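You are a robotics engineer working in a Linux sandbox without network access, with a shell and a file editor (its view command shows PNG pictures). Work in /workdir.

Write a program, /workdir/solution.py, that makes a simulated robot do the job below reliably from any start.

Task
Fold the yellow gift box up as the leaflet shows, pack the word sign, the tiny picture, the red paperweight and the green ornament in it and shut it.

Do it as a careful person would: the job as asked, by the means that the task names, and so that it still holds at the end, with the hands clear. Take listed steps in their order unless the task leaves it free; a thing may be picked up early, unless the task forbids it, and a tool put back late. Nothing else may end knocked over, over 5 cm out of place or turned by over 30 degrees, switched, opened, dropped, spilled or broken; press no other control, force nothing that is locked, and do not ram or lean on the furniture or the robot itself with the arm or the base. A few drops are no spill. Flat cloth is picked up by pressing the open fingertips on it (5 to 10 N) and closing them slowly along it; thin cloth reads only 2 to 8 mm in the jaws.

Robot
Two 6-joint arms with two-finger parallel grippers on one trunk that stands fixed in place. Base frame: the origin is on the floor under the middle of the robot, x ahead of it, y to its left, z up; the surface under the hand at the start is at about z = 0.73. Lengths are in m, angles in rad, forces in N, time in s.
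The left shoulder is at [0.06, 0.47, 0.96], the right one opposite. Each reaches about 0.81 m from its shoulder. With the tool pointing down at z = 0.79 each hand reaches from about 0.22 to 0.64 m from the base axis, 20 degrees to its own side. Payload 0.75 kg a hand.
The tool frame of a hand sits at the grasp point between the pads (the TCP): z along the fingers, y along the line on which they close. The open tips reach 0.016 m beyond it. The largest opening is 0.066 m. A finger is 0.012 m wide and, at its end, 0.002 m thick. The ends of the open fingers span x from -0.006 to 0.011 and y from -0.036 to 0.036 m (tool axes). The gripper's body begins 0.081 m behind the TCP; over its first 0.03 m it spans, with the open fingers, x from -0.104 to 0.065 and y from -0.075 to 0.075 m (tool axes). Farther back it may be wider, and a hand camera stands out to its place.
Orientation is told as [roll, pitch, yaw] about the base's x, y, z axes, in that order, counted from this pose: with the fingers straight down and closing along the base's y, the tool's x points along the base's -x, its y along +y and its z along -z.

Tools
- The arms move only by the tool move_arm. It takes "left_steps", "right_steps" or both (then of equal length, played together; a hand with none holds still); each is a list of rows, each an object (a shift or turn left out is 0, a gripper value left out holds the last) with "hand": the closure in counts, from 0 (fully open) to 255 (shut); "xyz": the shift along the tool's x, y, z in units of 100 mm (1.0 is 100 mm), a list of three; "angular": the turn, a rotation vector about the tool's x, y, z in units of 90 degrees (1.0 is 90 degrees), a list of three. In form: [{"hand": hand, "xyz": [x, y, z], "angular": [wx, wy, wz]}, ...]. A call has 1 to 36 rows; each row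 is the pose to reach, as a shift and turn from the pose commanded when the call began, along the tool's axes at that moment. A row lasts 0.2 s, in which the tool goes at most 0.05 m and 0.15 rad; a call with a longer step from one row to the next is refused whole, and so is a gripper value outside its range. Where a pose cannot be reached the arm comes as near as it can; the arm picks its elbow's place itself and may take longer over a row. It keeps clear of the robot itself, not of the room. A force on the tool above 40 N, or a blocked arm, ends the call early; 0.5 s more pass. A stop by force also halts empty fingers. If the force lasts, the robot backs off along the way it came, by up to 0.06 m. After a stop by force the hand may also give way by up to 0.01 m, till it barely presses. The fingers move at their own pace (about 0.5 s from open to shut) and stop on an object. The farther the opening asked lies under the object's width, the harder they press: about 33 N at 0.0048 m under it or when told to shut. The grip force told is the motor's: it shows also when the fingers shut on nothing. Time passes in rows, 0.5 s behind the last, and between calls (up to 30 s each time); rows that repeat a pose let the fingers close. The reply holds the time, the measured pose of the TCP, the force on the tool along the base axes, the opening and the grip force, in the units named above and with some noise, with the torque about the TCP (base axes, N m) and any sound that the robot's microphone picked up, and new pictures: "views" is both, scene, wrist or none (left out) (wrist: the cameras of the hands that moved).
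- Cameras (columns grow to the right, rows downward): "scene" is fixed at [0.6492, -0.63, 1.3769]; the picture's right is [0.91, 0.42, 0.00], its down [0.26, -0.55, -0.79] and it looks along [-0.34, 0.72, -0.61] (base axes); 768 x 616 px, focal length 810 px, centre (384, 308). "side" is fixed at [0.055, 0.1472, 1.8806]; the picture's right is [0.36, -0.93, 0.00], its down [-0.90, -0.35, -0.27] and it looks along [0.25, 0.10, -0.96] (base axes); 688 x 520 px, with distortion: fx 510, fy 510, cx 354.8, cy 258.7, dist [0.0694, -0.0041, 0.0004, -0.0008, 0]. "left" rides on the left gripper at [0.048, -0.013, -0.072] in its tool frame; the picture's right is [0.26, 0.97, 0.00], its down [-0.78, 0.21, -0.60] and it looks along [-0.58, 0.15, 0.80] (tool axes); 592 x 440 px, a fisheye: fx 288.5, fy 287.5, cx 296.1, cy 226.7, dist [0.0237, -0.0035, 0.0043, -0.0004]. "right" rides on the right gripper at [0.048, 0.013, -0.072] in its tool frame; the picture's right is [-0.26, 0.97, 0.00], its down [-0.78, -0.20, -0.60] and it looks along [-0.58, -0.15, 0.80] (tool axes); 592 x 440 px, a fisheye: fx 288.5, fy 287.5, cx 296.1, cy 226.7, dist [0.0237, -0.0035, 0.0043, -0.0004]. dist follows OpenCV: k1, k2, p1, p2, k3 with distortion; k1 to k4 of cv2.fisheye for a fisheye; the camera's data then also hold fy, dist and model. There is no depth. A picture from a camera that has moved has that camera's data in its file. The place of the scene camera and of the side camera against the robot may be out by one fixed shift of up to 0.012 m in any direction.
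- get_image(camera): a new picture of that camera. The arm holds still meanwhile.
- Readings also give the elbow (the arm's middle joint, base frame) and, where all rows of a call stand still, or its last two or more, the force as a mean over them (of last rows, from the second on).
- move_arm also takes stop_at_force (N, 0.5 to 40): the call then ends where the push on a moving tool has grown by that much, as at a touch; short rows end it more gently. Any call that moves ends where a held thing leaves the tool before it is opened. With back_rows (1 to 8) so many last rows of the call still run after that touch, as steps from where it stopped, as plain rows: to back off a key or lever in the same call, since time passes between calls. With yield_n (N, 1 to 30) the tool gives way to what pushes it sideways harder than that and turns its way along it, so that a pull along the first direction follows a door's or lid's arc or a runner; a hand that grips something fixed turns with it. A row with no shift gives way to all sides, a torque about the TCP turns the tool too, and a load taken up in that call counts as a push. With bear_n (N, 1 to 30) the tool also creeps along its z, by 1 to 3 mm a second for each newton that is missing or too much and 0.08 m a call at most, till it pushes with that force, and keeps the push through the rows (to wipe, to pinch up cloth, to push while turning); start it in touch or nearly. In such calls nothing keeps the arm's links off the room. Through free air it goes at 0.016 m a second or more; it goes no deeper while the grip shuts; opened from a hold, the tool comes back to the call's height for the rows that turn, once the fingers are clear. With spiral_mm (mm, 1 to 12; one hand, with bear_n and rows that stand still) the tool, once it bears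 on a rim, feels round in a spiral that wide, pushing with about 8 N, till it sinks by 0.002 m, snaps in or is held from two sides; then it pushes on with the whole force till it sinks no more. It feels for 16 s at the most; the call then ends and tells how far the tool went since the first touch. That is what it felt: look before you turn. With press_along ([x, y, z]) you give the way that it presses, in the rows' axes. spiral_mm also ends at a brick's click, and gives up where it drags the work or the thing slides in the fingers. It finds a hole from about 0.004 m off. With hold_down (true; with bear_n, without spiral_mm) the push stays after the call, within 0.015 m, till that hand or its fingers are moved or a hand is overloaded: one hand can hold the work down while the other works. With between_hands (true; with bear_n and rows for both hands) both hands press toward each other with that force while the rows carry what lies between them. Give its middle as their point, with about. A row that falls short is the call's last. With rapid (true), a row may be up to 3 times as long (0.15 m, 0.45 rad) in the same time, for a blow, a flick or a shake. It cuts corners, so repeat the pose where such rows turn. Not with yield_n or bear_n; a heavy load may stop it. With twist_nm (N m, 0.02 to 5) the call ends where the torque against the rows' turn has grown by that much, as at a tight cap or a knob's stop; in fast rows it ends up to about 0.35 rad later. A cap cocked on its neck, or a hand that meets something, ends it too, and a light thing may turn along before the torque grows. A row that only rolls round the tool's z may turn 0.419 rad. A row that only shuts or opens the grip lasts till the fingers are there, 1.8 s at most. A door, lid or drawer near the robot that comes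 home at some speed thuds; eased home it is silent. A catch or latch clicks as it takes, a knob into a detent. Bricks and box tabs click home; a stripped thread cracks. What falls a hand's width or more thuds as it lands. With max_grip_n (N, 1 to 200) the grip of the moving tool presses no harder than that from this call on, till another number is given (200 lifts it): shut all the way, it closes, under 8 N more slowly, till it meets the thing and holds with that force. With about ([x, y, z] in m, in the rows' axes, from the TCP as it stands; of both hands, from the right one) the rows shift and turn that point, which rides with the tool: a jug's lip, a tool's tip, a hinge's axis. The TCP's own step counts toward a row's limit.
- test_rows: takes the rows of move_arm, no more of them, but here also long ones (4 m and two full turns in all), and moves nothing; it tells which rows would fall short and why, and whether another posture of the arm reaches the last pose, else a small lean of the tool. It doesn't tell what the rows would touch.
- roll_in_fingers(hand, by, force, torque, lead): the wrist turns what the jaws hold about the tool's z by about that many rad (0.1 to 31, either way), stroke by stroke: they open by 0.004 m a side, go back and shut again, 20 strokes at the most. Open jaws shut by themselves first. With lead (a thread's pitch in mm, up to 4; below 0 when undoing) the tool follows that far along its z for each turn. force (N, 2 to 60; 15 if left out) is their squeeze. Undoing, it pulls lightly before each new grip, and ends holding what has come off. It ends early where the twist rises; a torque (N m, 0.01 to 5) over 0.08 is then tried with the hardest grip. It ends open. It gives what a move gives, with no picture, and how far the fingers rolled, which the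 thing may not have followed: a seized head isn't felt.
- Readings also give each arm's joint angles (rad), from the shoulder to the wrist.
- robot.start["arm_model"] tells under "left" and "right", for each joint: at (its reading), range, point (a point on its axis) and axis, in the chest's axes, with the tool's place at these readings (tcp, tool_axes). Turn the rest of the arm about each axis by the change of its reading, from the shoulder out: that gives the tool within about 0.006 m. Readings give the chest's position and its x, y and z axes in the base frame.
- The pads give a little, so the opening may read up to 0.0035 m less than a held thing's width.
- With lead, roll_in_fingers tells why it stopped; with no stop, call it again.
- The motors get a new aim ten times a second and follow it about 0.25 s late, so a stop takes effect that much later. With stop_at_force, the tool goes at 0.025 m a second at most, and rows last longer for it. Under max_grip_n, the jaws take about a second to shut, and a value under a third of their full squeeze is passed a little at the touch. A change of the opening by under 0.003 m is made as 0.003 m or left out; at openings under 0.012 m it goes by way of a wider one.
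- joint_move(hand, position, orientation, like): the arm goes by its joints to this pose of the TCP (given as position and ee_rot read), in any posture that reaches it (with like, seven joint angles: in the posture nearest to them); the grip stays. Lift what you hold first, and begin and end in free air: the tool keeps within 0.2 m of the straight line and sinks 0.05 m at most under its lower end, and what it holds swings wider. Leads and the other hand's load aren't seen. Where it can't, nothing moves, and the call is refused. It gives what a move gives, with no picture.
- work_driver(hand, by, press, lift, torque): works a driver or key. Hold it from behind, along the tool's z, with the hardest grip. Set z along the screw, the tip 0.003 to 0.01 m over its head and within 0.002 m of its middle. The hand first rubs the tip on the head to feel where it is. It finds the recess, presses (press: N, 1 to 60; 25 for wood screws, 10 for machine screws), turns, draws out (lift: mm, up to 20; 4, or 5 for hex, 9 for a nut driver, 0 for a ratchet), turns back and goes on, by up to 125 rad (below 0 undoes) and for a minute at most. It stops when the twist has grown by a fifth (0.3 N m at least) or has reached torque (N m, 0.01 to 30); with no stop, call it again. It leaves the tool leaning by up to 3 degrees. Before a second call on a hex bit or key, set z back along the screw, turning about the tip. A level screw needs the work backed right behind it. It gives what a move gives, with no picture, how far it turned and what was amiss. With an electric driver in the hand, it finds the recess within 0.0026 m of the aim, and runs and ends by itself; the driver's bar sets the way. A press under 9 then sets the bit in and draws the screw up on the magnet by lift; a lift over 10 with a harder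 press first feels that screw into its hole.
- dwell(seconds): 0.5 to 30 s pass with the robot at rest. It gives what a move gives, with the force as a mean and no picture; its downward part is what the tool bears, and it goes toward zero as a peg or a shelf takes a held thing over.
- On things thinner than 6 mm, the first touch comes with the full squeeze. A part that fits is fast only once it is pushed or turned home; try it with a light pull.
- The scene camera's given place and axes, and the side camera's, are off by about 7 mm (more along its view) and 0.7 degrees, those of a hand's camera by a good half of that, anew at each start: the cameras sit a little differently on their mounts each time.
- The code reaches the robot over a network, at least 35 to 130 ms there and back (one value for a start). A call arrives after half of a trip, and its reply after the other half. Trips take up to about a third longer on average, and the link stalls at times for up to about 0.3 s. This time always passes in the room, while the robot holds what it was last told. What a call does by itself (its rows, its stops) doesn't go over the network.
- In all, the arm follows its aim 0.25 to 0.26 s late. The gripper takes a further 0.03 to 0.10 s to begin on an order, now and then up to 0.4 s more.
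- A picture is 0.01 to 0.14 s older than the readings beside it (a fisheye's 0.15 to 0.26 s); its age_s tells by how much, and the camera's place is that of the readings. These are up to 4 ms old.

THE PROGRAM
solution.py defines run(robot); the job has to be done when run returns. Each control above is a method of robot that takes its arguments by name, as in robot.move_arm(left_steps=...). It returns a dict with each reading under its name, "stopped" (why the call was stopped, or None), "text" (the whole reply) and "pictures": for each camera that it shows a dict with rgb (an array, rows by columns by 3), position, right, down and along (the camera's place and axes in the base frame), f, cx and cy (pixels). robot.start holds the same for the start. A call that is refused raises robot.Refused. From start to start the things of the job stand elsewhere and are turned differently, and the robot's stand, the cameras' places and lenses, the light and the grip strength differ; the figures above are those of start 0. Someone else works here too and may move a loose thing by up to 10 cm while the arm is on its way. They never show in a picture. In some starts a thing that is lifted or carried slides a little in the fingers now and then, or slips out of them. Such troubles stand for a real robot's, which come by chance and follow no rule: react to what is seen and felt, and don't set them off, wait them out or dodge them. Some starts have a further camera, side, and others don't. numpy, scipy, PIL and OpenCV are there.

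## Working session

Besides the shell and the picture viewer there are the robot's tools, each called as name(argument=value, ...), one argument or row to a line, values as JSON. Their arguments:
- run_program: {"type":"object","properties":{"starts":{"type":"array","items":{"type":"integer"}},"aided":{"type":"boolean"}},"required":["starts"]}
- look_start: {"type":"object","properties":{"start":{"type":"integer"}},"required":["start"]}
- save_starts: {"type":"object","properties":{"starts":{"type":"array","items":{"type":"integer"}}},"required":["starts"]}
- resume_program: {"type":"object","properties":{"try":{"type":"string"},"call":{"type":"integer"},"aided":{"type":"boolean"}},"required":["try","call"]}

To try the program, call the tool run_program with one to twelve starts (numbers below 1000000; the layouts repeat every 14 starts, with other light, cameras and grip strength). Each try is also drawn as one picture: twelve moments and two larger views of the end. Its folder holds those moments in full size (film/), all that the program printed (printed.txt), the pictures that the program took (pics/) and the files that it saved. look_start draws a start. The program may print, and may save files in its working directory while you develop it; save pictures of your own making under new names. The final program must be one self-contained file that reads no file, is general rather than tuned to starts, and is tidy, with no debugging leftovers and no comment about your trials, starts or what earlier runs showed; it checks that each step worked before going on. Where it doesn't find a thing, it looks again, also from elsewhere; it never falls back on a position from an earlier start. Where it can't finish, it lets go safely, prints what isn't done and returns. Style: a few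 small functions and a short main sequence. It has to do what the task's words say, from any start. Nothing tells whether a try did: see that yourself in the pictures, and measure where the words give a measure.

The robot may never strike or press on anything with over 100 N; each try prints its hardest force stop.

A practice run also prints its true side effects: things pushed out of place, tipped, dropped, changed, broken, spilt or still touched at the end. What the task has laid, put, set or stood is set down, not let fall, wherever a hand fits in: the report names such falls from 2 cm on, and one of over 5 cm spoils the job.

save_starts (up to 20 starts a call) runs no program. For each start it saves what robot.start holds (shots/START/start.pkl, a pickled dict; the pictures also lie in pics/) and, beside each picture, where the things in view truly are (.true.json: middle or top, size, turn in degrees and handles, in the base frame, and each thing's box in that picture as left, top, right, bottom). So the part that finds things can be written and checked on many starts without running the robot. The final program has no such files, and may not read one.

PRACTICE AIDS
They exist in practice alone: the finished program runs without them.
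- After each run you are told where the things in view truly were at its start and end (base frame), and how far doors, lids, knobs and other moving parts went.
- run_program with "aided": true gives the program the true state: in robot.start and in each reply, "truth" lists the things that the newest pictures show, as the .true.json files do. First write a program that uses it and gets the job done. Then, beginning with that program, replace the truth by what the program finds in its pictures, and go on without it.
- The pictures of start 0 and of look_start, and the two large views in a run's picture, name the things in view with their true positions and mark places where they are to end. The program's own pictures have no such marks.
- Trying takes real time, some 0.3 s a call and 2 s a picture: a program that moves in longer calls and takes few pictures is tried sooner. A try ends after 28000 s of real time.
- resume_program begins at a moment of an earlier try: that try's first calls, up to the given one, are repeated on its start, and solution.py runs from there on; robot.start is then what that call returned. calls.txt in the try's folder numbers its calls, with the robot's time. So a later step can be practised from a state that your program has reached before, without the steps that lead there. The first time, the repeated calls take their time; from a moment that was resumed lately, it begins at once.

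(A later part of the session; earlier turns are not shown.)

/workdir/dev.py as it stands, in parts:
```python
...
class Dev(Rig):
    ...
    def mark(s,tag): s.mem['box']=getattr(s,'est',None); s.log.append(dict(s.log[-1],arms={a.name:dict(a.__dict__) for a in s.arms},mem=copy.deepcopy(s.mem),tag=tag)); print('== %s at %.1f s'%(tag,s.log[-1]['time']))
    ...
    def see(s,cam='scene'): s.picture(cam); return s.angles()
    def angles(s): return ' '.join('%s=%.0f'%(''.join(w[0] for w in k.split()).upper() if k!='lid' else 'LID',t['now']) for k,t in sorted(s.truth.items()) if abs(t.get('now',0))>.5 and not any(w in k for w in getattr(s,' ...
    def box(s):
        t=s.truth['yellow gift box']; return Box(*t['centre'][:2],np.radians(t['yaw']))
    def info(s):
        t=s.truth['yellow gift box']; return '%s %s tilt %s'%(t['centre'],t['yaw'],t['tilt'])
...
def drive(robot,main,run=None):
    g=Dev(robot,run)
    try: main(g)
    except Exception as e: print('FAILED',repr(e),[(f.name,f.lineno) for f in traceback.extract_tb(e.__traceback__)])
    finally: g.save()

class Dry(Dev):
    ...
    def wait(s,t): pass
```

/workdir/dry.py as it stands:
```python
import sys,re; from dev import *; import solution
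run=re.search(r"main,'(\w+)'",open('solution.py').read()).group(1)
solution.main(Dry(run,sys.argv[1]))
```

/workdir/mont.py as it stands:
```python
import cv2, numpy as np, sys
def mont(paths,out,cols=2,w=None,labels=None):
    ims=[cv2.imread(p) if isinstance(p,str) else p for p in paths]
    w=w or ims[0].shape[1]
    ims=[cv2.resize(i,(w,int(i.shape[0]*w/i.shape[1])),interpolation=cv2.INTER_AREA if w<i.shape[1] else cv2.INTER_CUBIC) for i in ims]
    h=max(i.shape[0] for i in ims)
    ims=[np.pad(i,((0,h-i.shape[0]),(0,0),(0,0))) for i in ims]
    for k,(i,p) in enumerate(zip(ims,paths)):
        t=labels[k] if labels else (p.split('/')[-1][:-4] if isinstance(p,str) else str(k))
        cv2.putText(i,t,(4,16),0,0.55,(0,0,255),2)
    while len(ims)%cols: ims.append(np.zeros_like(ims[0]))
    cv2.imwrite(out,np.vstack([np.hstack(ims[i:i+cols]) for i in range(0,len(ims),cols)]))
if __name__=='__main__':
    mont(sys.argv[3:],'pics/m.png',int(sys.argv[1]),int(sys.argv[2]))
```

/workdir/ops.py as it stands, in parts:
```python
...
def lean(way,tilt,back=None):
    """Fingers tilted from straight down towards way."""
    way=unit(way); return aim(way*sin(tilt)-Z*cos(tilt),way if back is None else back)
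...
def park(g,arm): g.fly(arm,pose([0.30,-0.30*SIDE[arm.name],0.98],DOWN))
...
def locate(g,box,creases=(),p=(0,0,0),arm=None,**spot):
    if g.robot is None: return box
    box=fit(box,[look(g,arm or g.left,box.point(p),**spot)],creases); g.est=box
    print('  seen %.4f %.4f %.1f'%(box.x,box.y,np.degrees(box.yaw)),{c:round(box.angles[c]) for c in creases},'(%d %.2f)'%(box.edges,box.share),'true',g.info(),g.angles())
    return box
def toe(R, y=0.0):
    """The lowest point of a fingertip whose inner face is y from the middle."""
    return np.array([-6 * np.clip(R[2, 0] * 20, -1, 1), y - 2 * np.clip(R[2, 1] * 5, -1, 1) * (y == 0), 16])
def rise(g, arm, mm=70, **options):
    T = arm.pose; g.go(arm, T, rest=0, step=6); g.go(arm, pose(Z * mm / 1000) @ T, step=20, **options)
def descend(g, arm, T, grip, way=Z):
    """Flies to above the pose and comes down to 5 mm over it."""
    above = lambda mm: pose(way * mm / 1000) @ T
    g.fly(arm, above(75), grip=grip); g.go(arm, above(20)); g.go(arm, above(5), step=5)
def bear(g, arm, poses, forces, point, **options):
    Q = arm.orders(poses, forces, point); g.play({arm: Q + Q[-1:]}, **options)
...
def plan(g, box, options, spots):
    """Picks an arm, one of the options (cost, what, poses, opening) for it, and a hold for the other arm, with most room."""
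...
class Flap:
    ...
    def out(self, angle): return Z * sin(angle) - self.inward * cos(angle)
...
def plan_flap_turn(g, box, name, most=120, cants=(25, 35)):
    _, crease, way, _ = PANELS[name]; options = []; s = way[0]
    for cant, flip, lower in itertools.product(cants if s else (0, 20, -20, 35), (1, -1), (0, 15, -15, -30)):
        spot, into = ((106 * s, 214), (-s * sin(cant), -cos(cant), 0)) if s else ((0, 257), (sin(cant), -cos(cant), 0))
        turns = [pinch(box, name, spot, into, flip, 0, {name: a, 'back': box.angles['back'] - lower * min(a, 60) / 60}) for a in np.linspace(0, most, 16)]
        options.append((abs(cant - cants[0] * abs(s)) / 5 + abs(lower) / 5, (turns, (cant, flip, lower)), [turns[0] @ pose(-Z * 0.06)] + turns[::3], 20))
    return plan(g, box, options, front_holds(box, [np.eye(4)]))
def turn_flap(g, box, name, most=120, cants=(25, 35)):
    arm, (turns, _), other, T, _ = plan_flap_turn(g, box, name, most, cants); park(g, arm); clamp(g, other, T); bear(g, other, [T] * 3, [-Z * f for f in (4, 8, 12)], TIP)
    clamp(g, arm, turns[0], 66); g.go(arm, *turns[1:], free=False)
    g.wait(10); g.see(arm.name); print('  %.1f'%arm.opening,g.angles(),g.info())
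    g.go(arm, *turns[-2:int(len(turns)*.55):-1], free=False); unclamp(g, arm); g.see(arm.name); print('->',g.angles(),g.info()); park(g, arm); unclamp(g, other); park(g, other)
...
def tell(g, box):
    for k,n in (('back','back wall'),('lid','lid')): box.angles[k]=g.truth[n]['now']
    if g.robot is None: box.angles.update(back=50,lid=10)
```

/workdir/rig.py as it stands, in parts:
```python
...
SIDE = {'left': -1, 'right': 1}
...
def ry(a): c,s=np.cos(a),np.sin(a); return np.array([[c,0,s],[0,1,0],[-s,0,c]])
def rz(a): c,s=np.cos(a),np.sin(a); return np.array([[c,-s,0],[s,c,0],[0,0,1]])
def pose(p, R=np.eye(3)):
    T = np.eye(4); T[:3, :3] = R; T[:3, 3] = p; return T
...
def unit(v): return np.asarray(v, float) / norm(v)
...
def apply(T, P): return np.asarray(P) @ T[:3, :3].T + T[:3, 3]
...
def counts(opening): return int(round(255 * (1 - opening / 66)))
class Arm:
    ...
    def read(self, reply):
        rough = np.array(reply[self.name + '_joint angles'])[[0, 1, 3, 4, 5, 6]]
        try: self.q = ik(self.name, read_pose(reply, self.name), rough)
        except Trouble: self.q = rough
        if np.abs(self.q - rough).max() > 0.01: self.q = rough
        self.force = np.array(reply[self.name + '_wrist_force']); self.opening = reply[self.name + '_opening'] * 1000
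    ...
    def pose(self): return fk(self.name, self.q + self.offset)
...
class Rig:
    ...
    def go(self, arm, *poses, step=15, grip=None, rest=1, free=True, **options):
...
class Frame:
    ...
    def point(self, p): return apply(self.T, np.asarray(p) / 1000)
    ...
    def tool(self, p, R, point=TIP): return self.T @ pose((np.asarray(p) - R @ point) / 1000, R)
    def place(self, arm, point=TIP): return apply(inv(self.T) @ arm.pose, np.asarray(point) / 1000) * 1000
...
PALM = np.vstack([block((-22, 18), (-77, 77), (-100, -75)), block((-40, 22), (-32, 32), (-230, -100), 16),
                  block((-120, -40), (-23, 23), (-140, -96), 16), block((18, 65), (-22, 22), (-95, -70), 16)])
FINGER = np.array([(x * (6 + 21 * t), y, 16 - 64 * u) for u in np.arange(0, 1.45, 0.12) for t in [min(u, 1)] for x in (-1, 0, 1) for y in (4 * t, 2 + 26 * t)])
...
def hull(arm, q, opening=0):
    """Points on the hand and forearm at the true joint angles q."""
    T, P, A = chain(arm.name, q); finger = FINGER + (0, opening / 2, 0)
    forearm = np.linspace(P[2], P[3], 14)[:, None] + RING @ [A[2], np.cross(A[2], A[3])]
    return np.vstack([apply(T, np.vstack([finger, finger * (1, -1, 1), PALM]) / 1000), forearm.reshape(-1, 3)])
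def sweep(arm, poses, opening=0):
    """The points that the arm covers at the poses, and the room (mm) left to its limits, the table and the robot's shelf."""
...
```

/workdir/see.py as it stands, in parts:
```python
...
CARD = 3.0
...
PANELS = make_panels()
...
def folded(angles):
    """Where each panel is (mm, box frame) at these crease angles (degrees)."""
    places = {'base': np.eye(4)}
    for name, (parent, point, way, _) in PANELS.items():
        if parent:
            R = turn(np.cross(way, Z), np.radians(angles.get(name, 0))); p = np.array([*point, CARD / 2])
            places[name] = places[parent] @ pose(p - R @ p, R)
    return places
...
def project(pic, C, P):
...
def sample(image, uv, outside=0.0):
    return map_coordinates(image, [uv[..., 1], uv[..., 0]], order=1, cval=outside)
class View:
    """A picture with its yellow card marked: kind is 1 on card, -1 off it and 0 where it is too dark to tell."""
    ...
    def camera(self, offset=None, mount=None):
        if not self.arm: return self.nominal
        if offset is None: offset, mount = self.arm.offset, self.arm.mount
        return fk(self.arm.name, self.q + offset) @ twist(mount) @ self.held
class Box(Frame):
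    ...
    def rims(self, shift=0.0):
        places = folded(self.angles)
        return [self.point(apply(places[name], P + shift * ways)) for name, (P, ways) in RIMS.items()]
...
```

```bash
cd /workdir
python3 - <<'E'
s=open('ops.py').read()
s=s.replace("((106 * s, 214),","((103 * s, 210),").replace("(1, -1), (0, 15, -15, -30)):","(1, -1), (0, -15, -30)):")
s+='''
def plan_shut(g, box):
    options = []
    for x, tilt, swing, spin in itertools.product((-15, -35), (20, 30), (0, 30, 60), (0, 90, -90)):
        R = lean(rz(np.radians(swing)) @ -Y, tilt) @ rz(np.radians(spin)); top = apply(folded(box.angles)['lid'], (x, 241, 0))
        steps = [(np.interp(a, (80, 115), (68, 91)), a) for a in np.r_[80:161:8, 164:181:2]]
        poses = [box.tool(p, R, toe(R)) for p in [top + (0, 35, -18), top + (0, 8, -14)] + [apply(folded({'back': b, 'lid': a - b})['lid'], (x, 220, 0)) for b, a in steps]]
        options.append((abs(tilt - 20) / 5 + swing / 30, (poses, toe(R), (x, tilt, swing, spin)), poses[::4] + poses[-1:], 0))
    def horns(arm):
        found = []
        for x, tilt, flip, cant in itertools.product((25, 45, 0), (35, 30), (1, -1), (0, 20, -20)):
            R = lean(Y, tilt, X * flip) @ ry(np.radians(cant)); point = np.array([0, 11 * np.sign(R[1, 1]), 8.0]); T = box.tool((x, -62, 42), R, point); P, room = sweep(arm, [T, T @ pose(-Z * 0.06)], 22)
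            if room > 3: found.append((min(room, 25) - abs(cant) / 5 - (35 - tilt) / 2 - abs(x - 25) / 20, T, point, P[:len(P) // 2], (x, tilt, flip, cant)))
        return sorted(found, key=lambda h: -h[0])
    return plan(g, box, options, horns)
def shut(g, box):
    arm, (poses, point, _), other, T, horn = plan_shut(g, box); park(g, arm)
    descend(g, other, T, counts(22), -T[:3, 2]); bear(g, other, [T] * 4, [-Z * f for f in (0, 2, 4, 6)], horn); print(box.place(other, horn))
    descend(g, arm, poses[0], 255)
    def tell_(t=''): g.see(other.name); g.see(); print(t, g.angles(), g.info(), box.place(arm, point).round(), box.place(other, horn).round())
    for a, b, f in ((1, 7, 0), (7, 10, 1), (10, 12, 2), (12, 15, 4), (15, 17, 6)):
        bear(g, arm, poses[a:b], [-Z * f] * (b - a), point); tell_(b)
    g.go(other, T @ pose(-Z * 0.03), T @ pose(-Z * 0.08), step=8, free=False); tell_('out')
    bear(g, arm, poses[17:] + poses[-1:], [-Z * 8] * (len(poses) - 16), point); g.wait(10); tell_('down')
    rise(g, arm); tell_('off'); g.wait(20); tell_('later')
'''
open('ops.py','w').write(s)
E
cat > solution.py <<'E'
import sys; sys.path.insert(0,'/workdir')
from dev import *; from ops import *
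def run(robot): drive(robot,main,'051_start1')
def main(g):
    g.hide=['front','top','inner','ear']; box=g.est; tell(g,box); box=locate(g,box); park(g,g.left)
    for s in (1,): turn_flap(g,box,('wing',s),150,(30,25,20)); g.see(); tell(g,box)
    g.mark('wings')
    turn_flap(g,box,'tuck',125); g.see(); tell(g,box); box=locate(g,box); park(g,g.left); g.mark('flaps')
    shut(g,box)
E
python3 dry.py wings | cut -c1-100 | grep -E 'plan|shift|!!|Trouble'
```

```text
  plan 18 left (25, -1, 0) hold ('front', (30, -92), 0, 1, -20)Traceback (most recent call last):
  File "/workdir/dry.py", line 3, in <module>
    solution.main(Dry(run,sys.argv[1]))
    ~~~~~~~~~~~~~^^^^^^^^^^^^^^^^^^^^^^
  File "/workdir/solution.py", line 8, in main
    turn_flap(g,box,'tuck',125); g.see(); tell(g,box); box=locate(g,box); park(g,g.left); g.mark('flaps')
    ~~~~~~~~~^^^^^^^^^^^^^^^^^^
  File "/workdir/ops.py", line 248, in turn_flap
    arm, (turns, _), other, T, _ = plan_flap_turn(g, box, name, most, cants); park(g, arm); clamp(g, other, T); bear(g, other, [T] * 3, [-Z * f for f in (4, 8, 12)], TIP)
                                   ~~~~~~~~~~~~~~^^^^^^^^^^^^^^^^^^^^^^^^^^^
  File "/workdir/ops.py", line 246, in plan_flap_turn
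    return plan(g, box, options, front_holds(box, [np.eye(4)]))
  File "/workdir/ops.py", line 88, in plan
    if len(best) == 1: raise Trouble('the hands cannot both reach the box')
                       ^^^^^^^^^^^^^^^^^^^^^^^^^^^^^^^^^^^^^^^^^^^^^^^^^^^^
rig.Trouble: the hands cannot both reach the box
```

```bash
cd /workdir && sed -i 's/(1, -1), (0, -15, -30)):/(1, -1), (0, -15, 15, 30)):/' ops.py && sed -i 's/box.angles.update(back=50,lid=10)/box.angles.update(back=45,lid=-4)/' ops.py && python3 dry.py wings | cut -c1-100 | grep -E 'plan|shift|!!|Trouble'
```

```text
  plan 18 left (20, 1, 0) hold ('front', (30, -92), 0, 1, -20)
  plan 17 left (0, -1, 30) hold ('front', (30, -92), 0, 1, -20)
  plan 28 left (-35, 30, 0, 0) hold (45, 35, 1, 0)
```

resume_program(
  try="runs/051_start1",
  call=475,
  aided=true,
)

```text
start 1: the program ran to its end; ended at 1442 s after 74 calls; force stops 1, the hardest at 41 N; side effects: gift box front is still touched; gift box inner is still touched; gift box back is still touched; gift box lid is still touched; gift box right dust is still touched; picture: runs/053_start1/film.png
truly, at the start (base frame, m): yellow gift box middle [0.292, 0.093, 0.731], turned -47.0 degrees; word sign middle [0.559, -0.056, 0.75], turned -60.0 degrees; yellow gift box inside top [0.293, 0.094, 0.733], turned -47.0 degrees; tiny picture middle [0.596, -0.151, 0.748], turned -74.0 degrees; red paperweight middle [0.466, -0.092, 0.751], turned -52.0 degrees; green ornament middle [0.504, -0.179, 0.75], turned -86.0 degrees; yellow gift box back wall middle [0.358, 0.154, 0.731], turned to -0.0 degrees (shut 90.0, open 0.0); yellow gift box right back ear middle [0.429, 0.076, 0.731], turned to 0.0 degrees (shut 90.0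, open 0.0); yellow gift box right side middle [0.363, 0.015, 0.731], turned to 0.0 degrees (shut 90.0, open 0.0); yellow gift box left back ear middle [0.287, 0.231, 0.731], turned to 0.0 degrees (shut 90.0, open 0.0); yellow gift box lid middle [0.421, 0.211, 0.731], turned to -0.0 degrees (shut 90.0, open 0.0); yellow gift box left side middle [0.221, 0.17, 0.731], turned to 0.0 degrees (shut 90.0, open 0.0); yellow gift box right front ear middle [0.296, -0.046, 0.731], turned to 0.0 degrees (shut 90.0, open 0.0); yellow gift box front wall middle [0.225, 0.032, 0.731], turned to -0.0 degrees (shut 90.0, open 0.0); yellow gift box right lid wing middle [0.488, 0.143, 0.731], turned to 0.0 degrees (shut 90.0, open 0.0); yellow gift box left lid wing middle [0.358, 0.283, 0.731], turned to 0.0 degrees (shut 90.0, open 0.0)
truly, at the end (base frame, m): yellow gift box middle [0.29, 0.049, 0.75], turned 32.0 degrees; word sign middle [0.559, -0.056, 0.75], turned -60.0 degrees; yellow gift box inside top [0.289, 0.05, 0.752], turned 32.0 degrees; tiny picture middle [0.596, -0.151, 0.748], turned -74.0 degrees; red paperweight middle [0.466, -0.092, 0.751], turned -52.0 degrees; green ornament middle [0.504, -0.179, 0.75], turned -86.0 degrees; yellow gift box back wall middle [0.257, 0.101, 0.788], turned to 91.8 degrees (shut 90.0, open 0.0); yellow gift box right back ear middle [0.319, 0.126, 0.784], turned to 117.7 degrees (shut 90.0, open 0.0); yellow gift box wall top middle [0.331, -0.015, 0.77], turned to 87.4 degrees (shut 90.0, open 0.0); yellow gift box front wall middle [0.329, -0.014, 0.75], turned to 89.2 degrees (shut 90.0, open 0.0); yellow gift box inner wall middle [0.326, -0.008, 0.753], turned to 91.7 degrees (shut 90.0, open 0.0); yellow gift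 box lid middle [0.274, 0.073, 0.866], turned to 6.9 degrees (shut 90.0, open 0.0); yellow gift box right side middle [0.365, 0.09, 0.769], turned to 91.2 degrees (shut 90.0, open 0.0); yellow gift box right lid wing middle [0.356, 0.124, 0.869], turned to -0.1 degrees (shut 90.0, open 0.0); yellow gift box left back ear middle [0.208, 0.055, 0.785], turned to 117.6 degrees (shut 90.0, open 0.0); yellow gift box left front ear middle [0.276, -0.044, 0.751], turned to 89.5 degrees (shut 90.0, open 0.0)
truly, parts that move: yellow gift box back wall turns from 90 (shut) to 0 (open) degrees: -0 at the start, -0 to 92.5 on the way, 91.8 at the end; yellow gift box right back ear turns from 90 (shut) to 0 (open) degrees: 0 at the start, 0 to 139.4 on the way, 117.7 at the end; yellow gift box right side turns from 90 (shut) to 0 (open) degrees: 0 at the start, 0 to 91.8 on the way, 91.2 at the end; yellow gift box left back ear turns from 90 (shut) to 0 (open) degrees: 0 at the start, 0 to 139.2 on the way, 117.6 at the end; yellow gift box lid turns from 90 (shut) to 0 (open) degrees: -0 at the start, -4 to 7 on the way, 6.9 at the end; yellow gift box left side turns from 90 (shut) to 0 (open) degrees: 0 at the start, 0 to 89.5 on the way, 89.3 at the end; yellow gift box right front ear turns from 90 (shut) to 0 (open) degrees: 0 at the start, 0 to 89.5 on the way, 89.5 at the end; yellow gift box front wall turns from 90 (shut) to 0 (open) degrees: -0 at the start, -0 to 90.7 on the way, 89.2 at the end
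restored 488 1261.1 1261.2 wings
  seen 0.3332 0.1290 -17.2 {} (164 0.68) true [0.325, 0.124, 0.731] -19.0 tilt 0 BW=45 LLW=82 LS=90 LID=-4 LF=-1 RS=92
  plan 20 left (20, 1, 0) hold ('front', (0, -92), 0, 1, -20)
  grip 8.7
  grip 1.7
   >> 1306s stopped in row 13 (left hand): the held thing left the tool; the commanded pose is now the measured one
  0.0 BW=44 LLW=82 LS=89 LID=-3 LF=-1 RS=92 [0.318, 0.124, 0.734] -17.0 tilt 1
-> BW=42 LLW=82 LS=89 LID=-3 LF=-1 RS=92 [0.318, 0.124, 0.734] -17.0 tilt 1
== wings at 1342.0 s
  plan 20 left (0, -1, 30) hold ('front', (0, -92), 0, 1, -20)
  grip 8.7
  grip 2.0
  2.0 BW=12 LLW=82 LS=89 LID=-3 LF=123 RS=92 [0.319, 0.123, 0.731] -19.0 tilt 0
-> BW=12 LLW=82 LS=89 LID=-4 LF=73 RS=92 [0.318, 0.124, 0.731] -18.0 tilt 0
  seen 0.3247 0.1287 -16.5 {} (157 0.63) true [0.318, 0.124, 0.731] -18.0 tilt 0 BW=18 LLW=82 LS=89 LID=-4 LF=73 RS=92
== flaps at 1411.8 s
  plan 28 left (-35, 30, 0, 0) hold (45, 35, 1, 0)
[ 44.665 -62.287  38.957]
7 BW=44 LLW=82 LS=89 LID=2 LF=73 RS=92 [0.287, 0.1, 0.783] 3.0 tilt 43 [-32.  35. 143.] [ 43. -66.  33.]
10 BW=91 LLW=82 LS=89 LID=1 LF=73 RS=92 [0.273, 0.086, 0.776] 18.0 tilt 39 [-32.  -1. 117.] [ 49. -67.  31.]
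12 BW=92 LLW=82 LS=89 LID=1 LF=73 RS=91 [0.284, 0.061, 0.761] 28.0 tilt 25 [-30.  -9.  91.] [ 74. -74.  30.]
   >> 1442s stopped in row 4 (left hand): the force on the tool passed its limit at 41 N (the readings are from after the stop); the commanded pose is now the measured one
FAILED Trouble('the arm was stopped by force') [('drive', 57), ('main', 9), ('shut', 310), ('bear', 42), ('play', 44), ('send', 45), ('play', 122)]
```

```bash
cd /workdir && ls runs/053_start1/pics/*.png; python3 mont.py 3 500 $(ls runs/053_start1/pics/*.png | sed -n '2,5p;9,13p') 
```

```text
runs/053_start1/pics/545_scene.png
runs/053_start1/pics/547_left.png
runs/053_start1/pics/565_left.png
runs/053_start1/pics/570_left.png
runs/053_start1/pics/575_scene.png
runs/053_start1/pics/590_left.png
runs/053_start1/pics/594_left.png
runs/053_start1/pics/599_scene.png
runs/053_start1/pics/601_left.png
runs/053_start1/pics/612_right.png
runs/053_start1/pics/613_scene.png
runs/053_start1/pics/615_right.png
runs/053_start1/pics/616_scene.png
runs/053_start1/pics/618_right.png
runs/053_start1/pics/619_scene.png
```

View /workdir/pics/m.png

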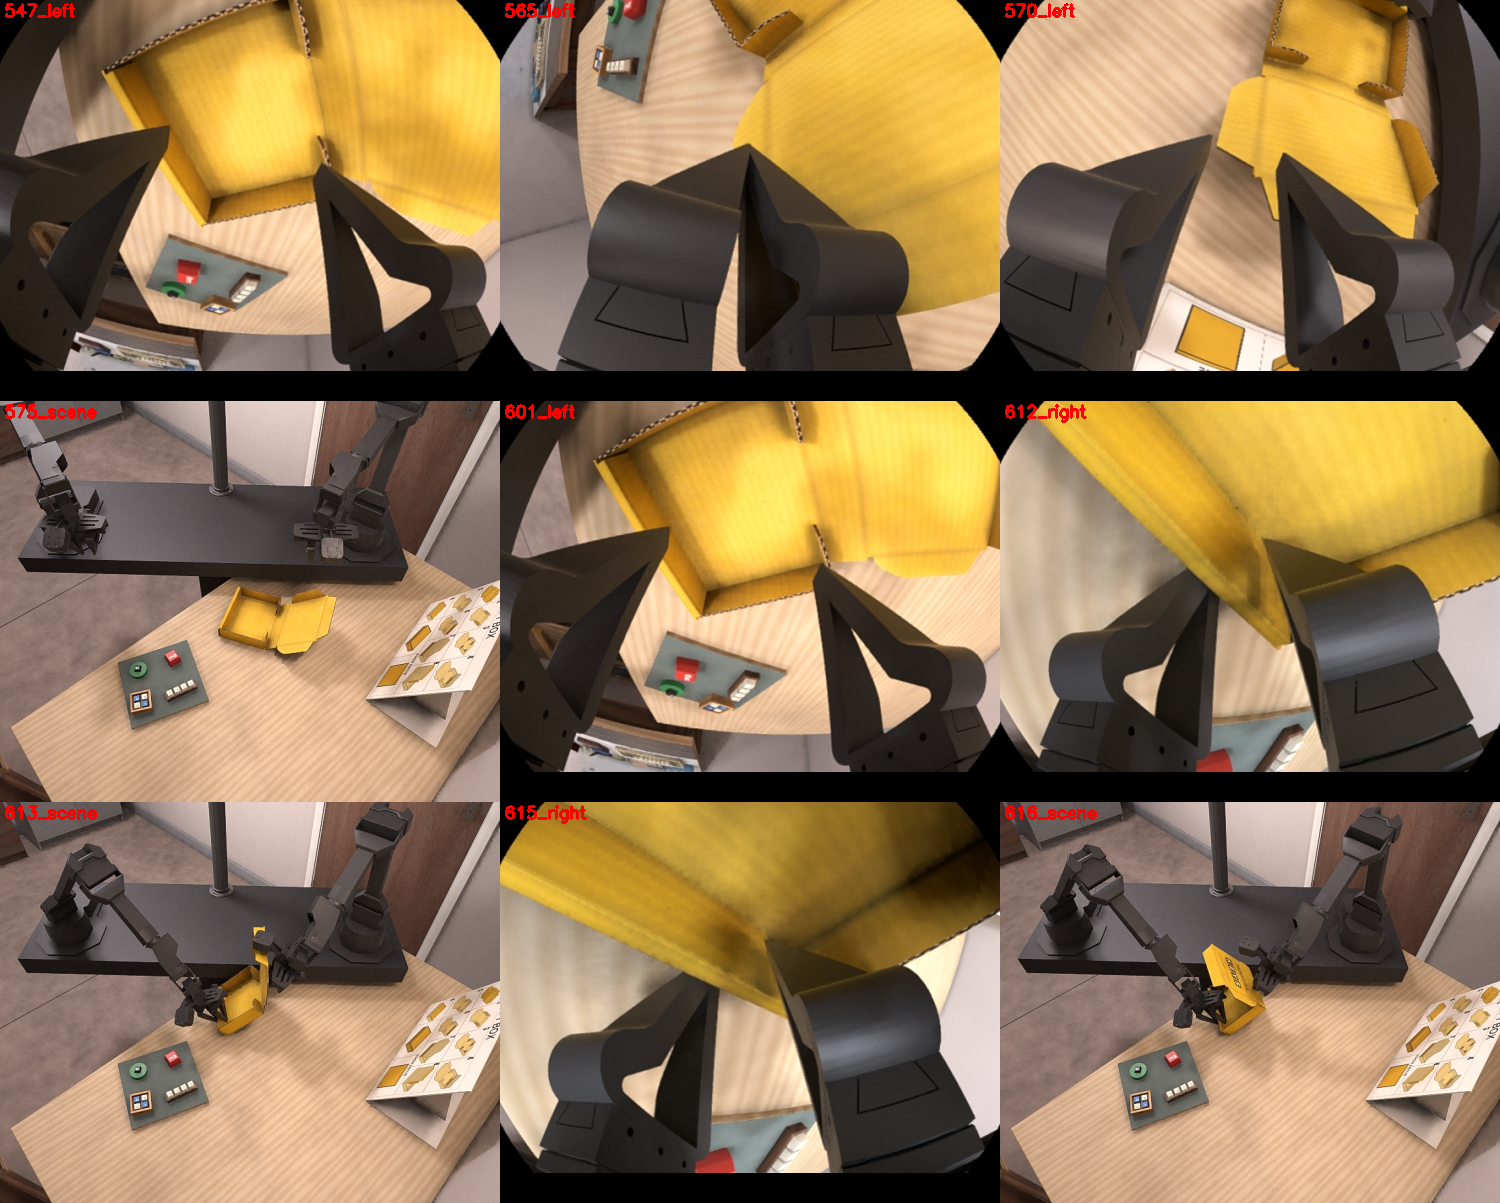

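```bash
cd /workdir && cat > t2.py <<'E'
from ops import *
import pickle
L=pickle.load(open('runs/053_start1/log.pkl','rb'))
for l in L[488:]:
    if 1290<l['time']<1312:
        a=l['arms']['left']; T=fk('left',a['q']+a['offset']); t=l['truth']['yellow gift box']
        b=Box(.3332,.129,np.radians(-17.2),dict(back=45,lid=-4)); M=folded(b.angles)['lid']
        p=apply(inv(b.T)@T,TIP/1000)*1000; pl=apply(inv(M),p)
        print('%.1f'%l['time'],pl.round(1),'dir',(M[:3,:3].T@b.T[:3,:3].T@T[:3,2]).round(2),'%.1f'%a['opening'],a['q'].round(2),(a['goal']-a['q']).round(3),a['force'],t['centre'],t['yaw'])
E
python3 t2.py
```

```text
1292.1 [ 92.4 271.9  67.3] dir [-0.33 -0.91 -0.26] 66.1 [0.24 0.68 1.13 0.54 1.72 2.15] [-0.153  0.334 -0.356  0.197  0.182  0.624] [-7.5  1.6  0.3] [0.32, 0.123, 0.734] -18.0
1295.5 [129.2 279.7   2.5] dir [-0.35 -0.94  0.  ] 66.1 [0.09 1.02 0.76 0.74 1.91 2.77] [-0.003 -0.007  0.013 -0.002 -0.007  0.002] [-10.2   0.3   1.2] [0.32, 0.123, 0.734] -18.0
1297.5 [110.5 231.    2.4] dir [-0.34 -0.94  0.  ] 66.1 [0.14 0.93 1.04 0.73 1.72 2.69] [ 0.002  0.002  0.004 -0.001 -0.004  0.001] [16.  -2.  -4.1] [0.32, 0.123, 0.734] -18.0
1299.1 [104.6 214.4   1.5] dir [-0.34 -0.94 -0.  ] 66.1 [0.16 0.92 1.1  0.74 1.67 2.67] [-0.001  0.003 -0.005  0.001  0.005  0.006] [17.6 -2.  -4.9] [0.32, 0.123, 0.734] -18.0
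1300.3 [102.5 210.    0.7] dir [-0.34 -0.94  0.  ] 66.1 [0.17 0.92 1.12 0.74 1.66 2.67] [ 0.001  0.001 -0.004  0.     0.002  0.   ] [16.  -1.8 -3.5] [0.32, 0.123, 0.734] -18.0
1302.2 [103.6 210.3   2.3] dir [-0.34 -0.94  0.  ] 1.7 [0.17 0.92 1.11 0.74 1.66 2.67] [ 0.     0.     0.001 -0.003 -0.     0.001] [-7.2  1.5 -1. ] [0.321, 0.123, 0.735] -18.0
1305.7 [ 91.  210.8  20.3] dir [-0.17 -0.94 -0.3 ] 0.0 [0.26 0.63 1.44 0.57 1.31 1.72] [-0.082 -0.271  0.615  0.535 -0.542 -2.048] [-8.5  2.   0.3] [0.318, 0.124, 0.735] -17.0
1310.9 [ 64.4 210.   14.7] dir [ 0.3  -0.94 -0.17] 0.0 [ 0.18  0.36  2.04  1.1   0.77 -0.31] [-0.003 -0.002  0.01   0.003 -0.005 -0.022] [ 2.3 -0.2  3.5] [0.318, 0.124, 0.734] -17.0
```

```bash
cd /workdir && cat > ov.py <<'E'
from ops import *
import pickle, mont
def views(run):
    P=pickle.load(open('runs/%s/pics.pkl'%run,'rb')); st=pickle.load(open('shots/1/start.pkl','rb')); out=[]
    for p in P:
        for cam,pic in p['pictures'].items():
            a=None
            if cam in SIDE: a=Arm(cam,st); a.__dict__.update(p['arms'][cam])
            v=View(pic,a,p['reply']); v.rec=p; v.cam=cam; out.append(v)
    return out
def draw(v,box,col=(255,0,0),im=None):
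    im=v.pic['rgb'][:,:,::-1].copy() if im is None else im
    for P in box.rims():
        for q in np.split(project(v.pic,v.camera(),P),2)[1:]: cv2.polylines(im,[(q*8).round().astype(np.int32)],True,col,1,cv2.LINE_AA,3)
    return im
E
cat > t2.py <<'E'
from ov import *
V=views('053_start1'); print([(i,v.cam,v.rec['time']) for i,v in enumerate(V)])
b=V[2].rec['mem']['box']; print(b.x,b.y,np.degrees(b.yaw),b.angles)
mont.mont([draw(V[i],b) for i in (0,1,2)],'pics/m.png',3,592)
E
python3 t2.py
```

```text
[(0, 'left', 1265.5), (1, 'left', 1321.5), (2, 'left', 1329.1), (3, 'scene', 1342.0), (4, 'left', 1384.2), (5, 'left', 1391.8), (6, 'scene', 1403.2), (7, 'left', 1407.5), (8, 'right', 1436.8), (9, 'scene', 1436.8), (10, 'right', 1438.4), (11, 'scene', 1438.4), (12, 'right', 1440.4), (13, 'scene', 1440.4)]
0.33318830488374124 0.12901406024628836 -17.20470584580688 {('side', -1): 89, ('side', 1): 89, 'front': 90, 'top': 90, 'inner': 90, ('front ear', -1): 85, ('front ear', 1): 85, ('back ear', -1): 85, ('back ear', 1): 85, 'back': 45.0, 'lid': -4.0}
```

View /workdir/pics/m.png

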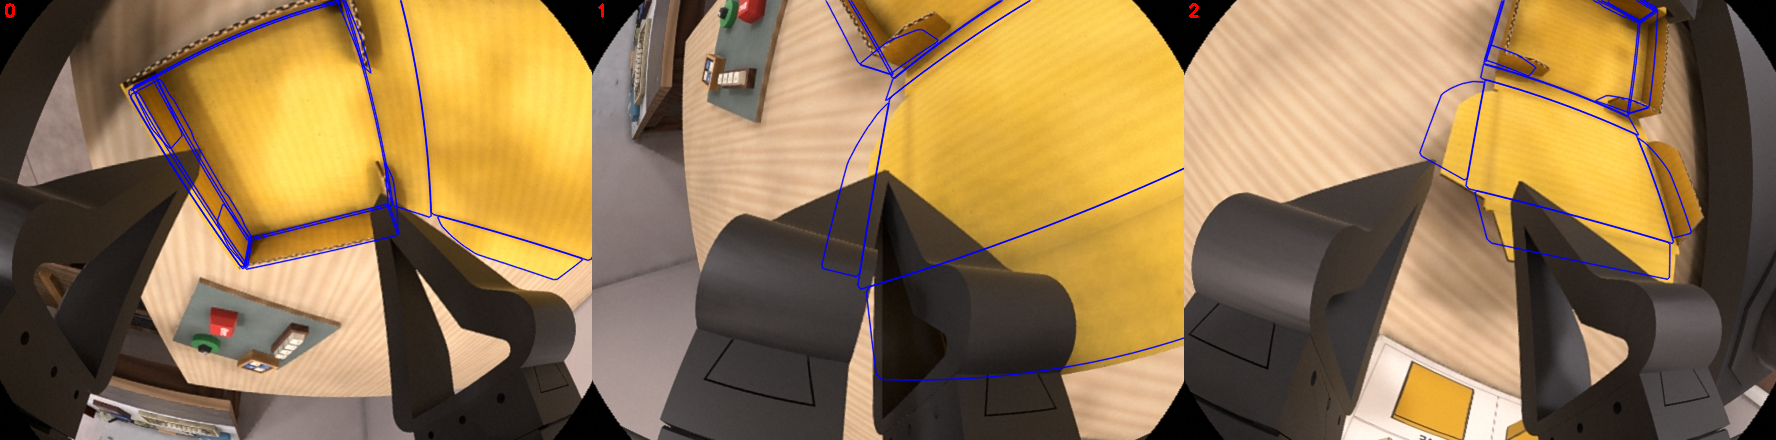

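```bash
cd /workdir
cat > t2.py <<'E'
from ov import *
V=views('053_start1'); ims=[]
for i in (0,2,7):
    v=V[i]; L=np.log(gaussian_filter(v.pic['rgb'].astype(np.float32),(0.8,0.8,0))+8)
    F=np.stack([L[...,1],L[...,1]-L[...,2]],-1); gy,gx=np.gradient(F,axis=(0,1)); m=np.hypot(gx,gy)
    ims+=[v.pic['rgb'][:,:,::-1],np.clip(np.stack([m[...,0],m[...,1],m[...,1]*0],-1)*255/.08,0,255).astype(np.uint8),np.repeat(((v.kind+1)*127).astype(np.uint8)[...,None],3,2)]
mont.mont(ims,'pics/m.png',3,592)
E
python3 t2.py
```

```text
(no output)
```

View /workdir/pics/m.png

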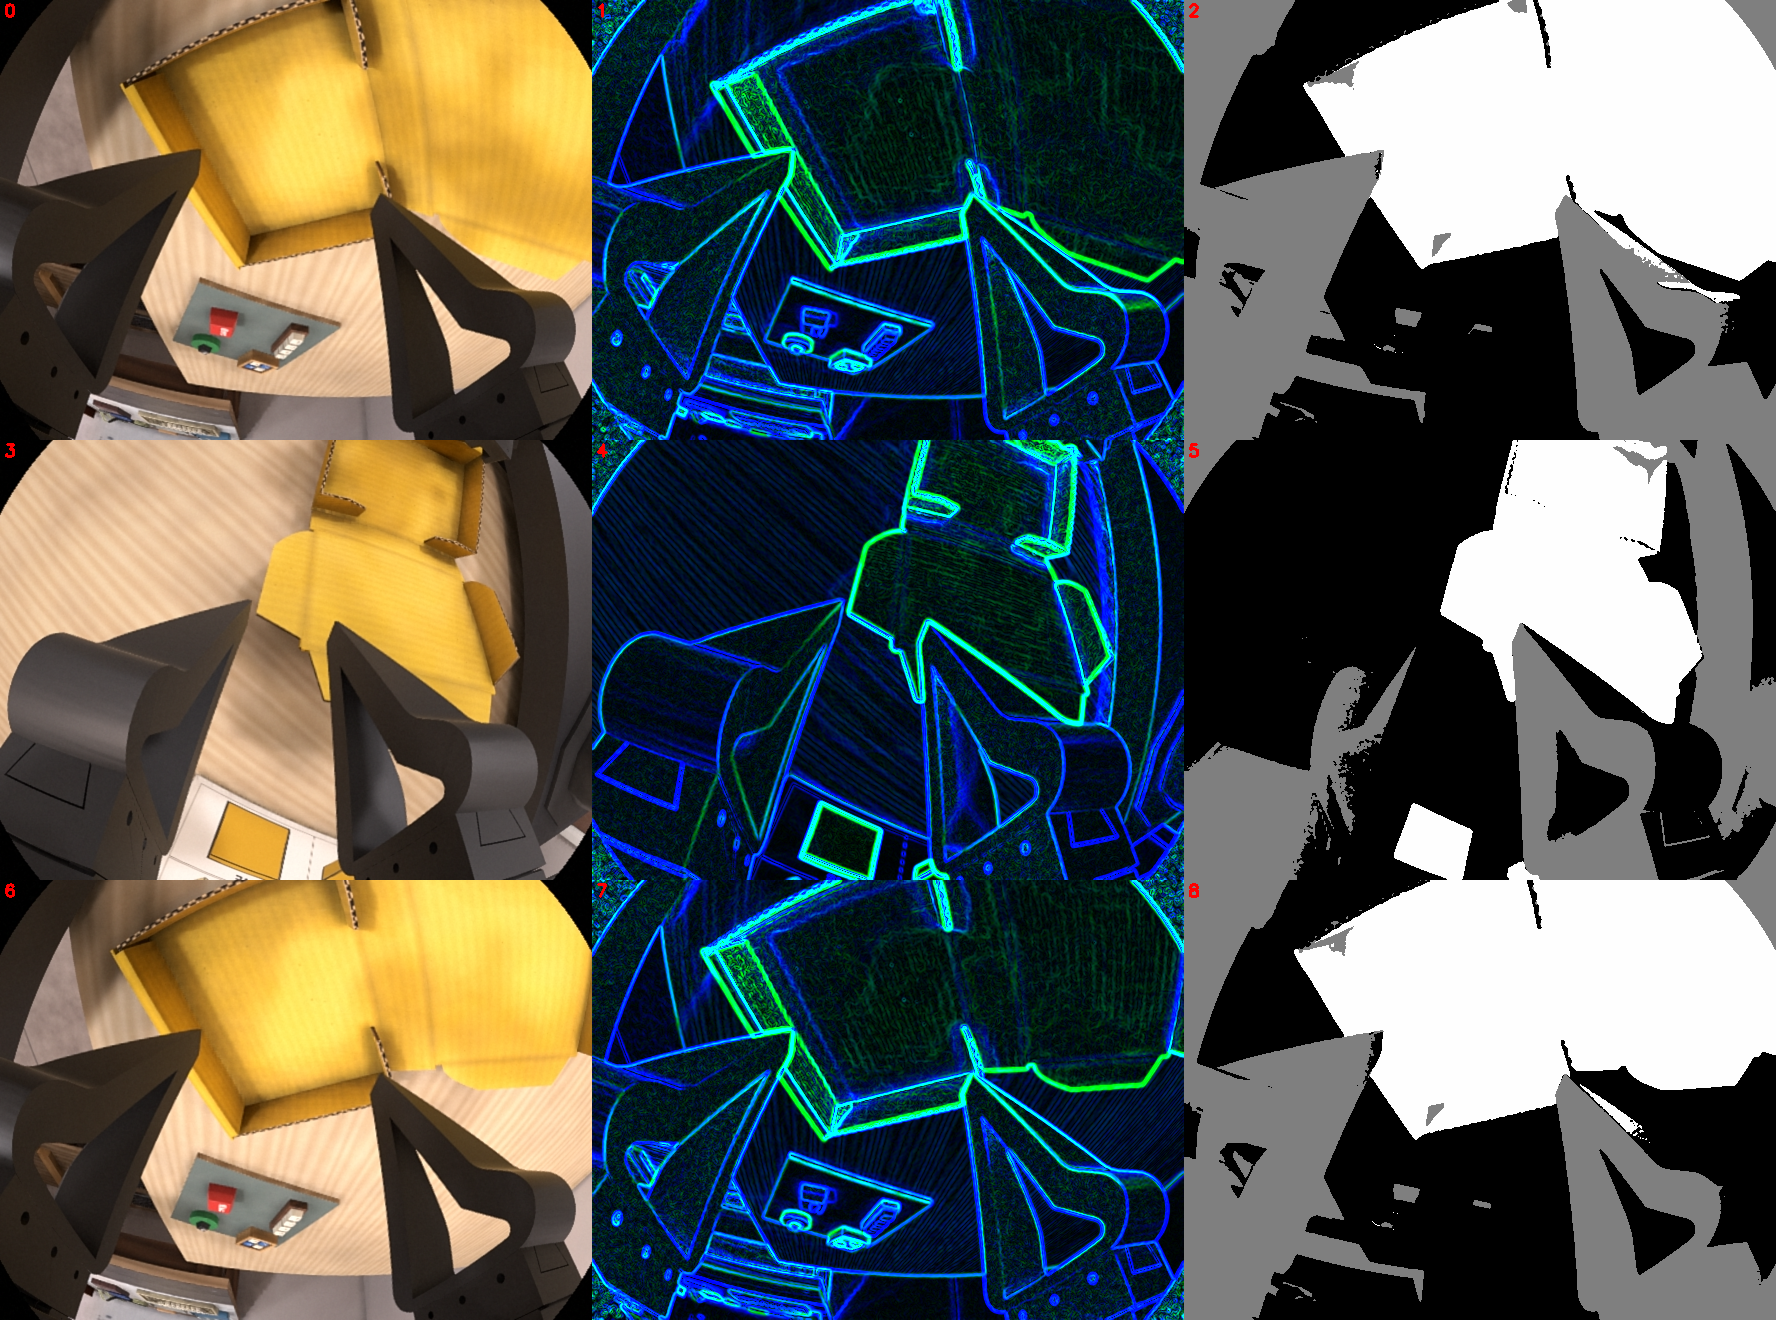

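```bash
cd /workdir && cat > track.py <<'E'
from see import *
def make_edges(step=4.0):
    """Points along all edges of the flat card, on both faces: panel, place, direction, way into the panel, crease."""
    rows = []
    for name, (parent, _, _, outline) in PANELS.items():
        A = np.array(outline, float); spin = np.sign(cv2.contourArea(A.astype(np.float32), True))
        for a, b in zip(A, np.roll(A, -1, 0)):
            n = int(np.ceil(norm(b - a) / step)); t = np.r_[unit(b - a), 0]
            for p in np.linspace(a, b, 2 * n + 1)[1::2]:
                joins = [k for k, v in PANELS.items() if k != name and cv2.pointPolygonTest(np.float32(v[3]), tuple(p), True) > -0.2]
                crease = joins and (name if joins[0] == parent else joins[0])
                rows += [(NAMES.index(name), (*p, z), t, spin * np.cross(Z, t), NAMES.index(crease) if joins else -1) for z in (0, CARD)]
    return [np.array(column) for column in zip(*rows)]
NAMES = list(PANELS)
OWNER, FLAT, ALONG, INWARD, CREASE = make_edges()
def panel_mask(outline):
    return cv2.fillPoly(np.zeros((600, 600), np.uint8), [((np.array(outline) + 300) * 8).round().astype(np.int32)], 1, shift=3)
SHAPES = [cv2.erode(panel_mask(p[3]), np.ones((2, 2), np.uint8)) for p in PANELS.values()]
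def edge_points(box, shift=0.0):
    places = np.array(list(folded(box.angles).values()))[OWNER]; bend = np.r_[[box.angles.get(n, 0) for n in NAMES], 0][CREASE]
    P = FLAT + shift * ALONG + INWARD * (FLAT[:, 2] / 2 * np.tan(np.radians(np.clip(bend, 0, 120)) / 2))[:, None]
    return box.point(np.einsum('nij,nj->ni', places[:, :3, :3], P) + places[:, :3, 3]), (CREASE < 0) | (bend > 25)
def in_sight(box, eye, P):
    seen = np.ones(len(P), bool); P = apply(inv(box.T), P) * 1000; eye = apply(inv(box.T), eye) * 1000
    for M, shape in zip(folded(box.angles).values(), SHAPES):
        e, Q = apply(inv(M), eye), apply(inv(M), P); t = (CARD / 2 - Q[:, 2]) / (e[2] - Q[:, 2] + 1e-9)
        u, v = np.clip(Q[:, :2] + t[:, None] * (e[:2] - Q[:, :2]) + 300.5, 0, 599).astype(int).T
        seen &= ~((t > 0) & (t < 1) & (shape[v, u] > 0))
    return seen
def prepare(view, arms=()):
    C = view.camera(); hidden = np.zeros(view.kind.shape, np.uint8)
    for arm in arms:
        P = hull(arm, arm.q + arm.offset, arm.opening); n = len(FINGER)
        for part in [P[:n], P[n:2 * n]] + ([] if arm is view.arm else [P[2 * n:2 * n + len(PALM)], P[2 * n + len(PALM):]]):
            part = part[apply(inv(C), part)[:, 2] > 0.005]
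            if len(part): cv2.fillConvexPoly(hidden, cv2.convexHull(np.clip(project(view.pic, C, part), -3e3, 3e3).astype(np.int32)), 1)
    view.open = 1.0 - cv2.dilate(hidden, np.ones((13, 13), np.uint8))
    L = np.log(gaussian_filter(view.pic['rgb'].astype(np.float32), (0.8, 0.8, 0)) + 20)
    gate = cv2.dilate((view.kind > 0).astype(np.uint8), np.ones((11, 11), np.uint8)) * view.open
    view.slopes = [np.array(np.gradient(F)[::-1]) * gate for F in (L[..., 1] / 0.025, (L[..., 1] - L[..., 2]) / 0.02)]
def evidence(view, uv, n, reach):
    """How much each place along the normals looks like an edge, from 0 to 1."""
    p = uv[:, None] + np.arange(-reach, reach + 1)[:, None] * n[:, None]
    size = np.sqrt(sum((sample(gx, p) * n[:, :1] + sample(gy, p) * n[:, 1:]) ** 2 for gx, gy in view.slopes))
    return (size / np.hypot(1, maximum_filter1d(size, 7))) ** 2
from scipy.ndimage import maximum_filter1d, gaussian_filter1d
def visible(box, view):
    C = view.camera(); P, real = edge_points(box); uv = project(view.pic, C, P); t = project(view.pic, C, edge_points(box, 1.0)[0]) - uv
    index = np.nonzero(real & in_sight(box, C[:3, 3], P) & (sample(view.open, uv) > 0.5) & (norm(t, axis=1) > 0.15))[0]
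    return index, uv[index], (np.c_[t[:, 1], -t[:, 0]] / (norm(t, axis=1)[:, None] + 1e-9))[index]
def track(box, views, creases=(), slack=(0.012, 0.05, 12), rounds=(1, 0.5, 0.15)):
    """The box's place and these crease angles that put its edges best on those in the views."""
    sigma = np.r_[slack[0], slack[0], slack[1], [slack[2]] * len(creases)]; random = np.random.default_rng(0)
    mean = np.r_[box.x, box.y, box.yaw, [box.angles.get(c, 0) for c in creases]]; x = np.zeros(len(sigma))
    def made(x): p = mean + x * sigma; return Box(*p[:3], {**box.angles, **dict(zip(creases, p[3:]))})
    for spread in rounds:
        moved = [edge_points(made(x + 0.02 * d))[0] for d in np.eye(len(x))]; J = []; E = []; reach = int(8 + 50 * spread)
        for view in views:
            index, uv, n = visible(made(x), view); E.append(evidence(view, uv, n, reach))
            J.append(np.array([((project(view.pic, view.camera(), P[index]) - uv) * n).sum(1) / 0.02 for P in moved]))
        J, E = np.hstack(J), np.vstack(E); centre, cover = np.zeros(len(x)), np.eye(len(x)) * spread ** 2
        for blur in np.geomspace(max(5 * spread, 1), 0.7, 7):
            steps = random.multivariate_normal(centre, cover, 600); F = np.pad(gaussian_filter1d(E, blur), ((0, 0), (1, 1)))
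            score = F[np.arange(len(F)), np.clip(steps @ J + reach + 1.5, 0, 2 * reach + 2).astype(int)].sum(1) - 2 / blur * ((x + steps) ** 2).sum(1)
            best = steps[np.argsort(-score)[:40]]; centre, cover = best.mean(0), np.cov(best.T) * 1.3 + 1e-6 * np.eye(len(x))
        x = x + centre
    found = made(x); E = np.concatenate([evidence(v, *visible(found, v)[1:], 4)[:, 3:6].max(1) for v in views]); found.share, found.edges = E.mean(), len(E)
    return found
E
cat >> ov.py <<'E'
from track import *
def load(run):
    V=views(run); st=pickle.load(open('shots/1/start.pkl','rb'))
    for v in V:
        arms=[]
        for n in SIDE:
            if v.arm and v.arm.name==n: arms.append(v.arm)
            else: a=Arm(n,st); a.__dict__.update(v.rec['arms'][n]); arms.append(a)
        prepare(v,arms)
    return V
KEY={'back wall':'back','lid':'lid','lid flap':'tuck','front wall':'front','wall top':'top','inner wall':'inner'}
for s,w in ((-1,'left'),(1,'right')): KEY.update({w+' side':('side',s),w+' front ear':('front ear',s),w+' back ear':('back ear',s),w+' lid wing':('wing',s)})
def truth(v,off=(.006,.008,1)):
    T=v.rec['truth']; t=T['yellow gift box']
    return Box(t['centre'][0]+off[0],t['centre'][1]+off[1],np.radians(t['yaw']+off[2]),{k:T[n]['now'] for n,k in KEY.items() if n in T})
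def dots(v,box):
    im=v.pic['rgb'][:,:,::-1].copy(); im[v.open<.5]//=2
    for p in visible(box,v)[1]: cv2.circle(im,tuple((p*8).round().astype(int).tolist()),8,(255,0,0),-1,cv2.LINE_AA,3)
    return im
E
cat > t2.py <<'E'
from ov import *
import time
V=load('053_start1'); ims=[]
for i in (0,2,5,7):
    v=V[i]; t=truth(v); rng=np.random.default_rng(1)
    for k in range(5):
        b=Box(t.x+rng.normal()*.01,t.y+rng.normal()*.01,t.yaw+rng.normal()*.05,t.angles); b.angles['back']+=rng.normal()*8; b.angles['lid']+=rng.normal()*8
        t0=time.time(); f=track(b,[v],['back','lid'])
        print(i,'%.1f %.1f %.1f | %.1f %.1f | %.2f %d %.1fs'%((f.x-t.x)*1e3,(f.y-t.y)*1e3,np.degrees(f.yaw-t.yaw),f.angles['back']-t.angles['back'],f.angles['lid']-t.angles['lid'],f.share,f.edges,time.time()-t0))
    ims.append(dots(v,f))
mont.mont(ims,'pics/m.png',2,800)
E
python3 t2.py
```

```text
0 -0.9 -1.0 -0.0 | -16.4 2.0 | 0.77 643 0.2s
0 -1.0 -1.2 -0.1 | -0.1 0.3 | 0.81 610 0.2s
0 -1.0 -1.1 -0.1 | 1.5 -1.5 | 0.81 610 0.2s
0 -1.4 -0.9 -0.1 | -9.2 -2.5 | 0.77 631 0.2s
0 -0.9 -0.9 0.2 | 3.6 -23.5 | 0.78 626 0.2s
2 -4.1 0.0 -0.5 | -3.6 3.5 | 0.80 654 0.2s
2 -4.0 0.2 -0.4 | -2.3 1.6 | 0.80 653 0.2s
2 -4.2 0.2 -0.5 | -2.3 1.6 | 0.80 653 0.2s
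2 -3.4 0.3 -0.5 | -2.5 2.2 | 0.79 656 0.2s
2 -3.1 1.4 -0.4 | 0.1 -1.5 | 0.81 661 0.2s
5 -3.9 -2.9 -0.5 | 1.0 7.9 | 0.75 392 0.1s
5 -4.5 -2.3 -0.1 | 6.5 -2.5 | 0.81 446 0.1s
5 -4.0 -1.3 -0.4 | 6.7 2.5 | 0.79 388 0.1s
5 -3.9 -2.4 -0.1 | 10.5 -4.9 | 0.81 410 0.1s
5 -3.3 0.3 0.3 | 20.2 -15.1 | 0.74 478 0.1s
7 -1.1 -2.0 -0.1 | -1.1 1.5 | 0.87 610 0.2s
7 -1.0 -1.5 -0.1 | 0.9 -1.1 | 0.84 605 0.2s
7 -1.1 -1.7 -0.2 | 1.0 -1.6 | 0.84 612 0.2s
7 -0.8 -1.7 -0.2 | -0.8 0.8 | 0.84 611 0.2s
7 -1.2 -1.5 0.0 | 4.5 -5.7 | 0.84 605 0.2s
```

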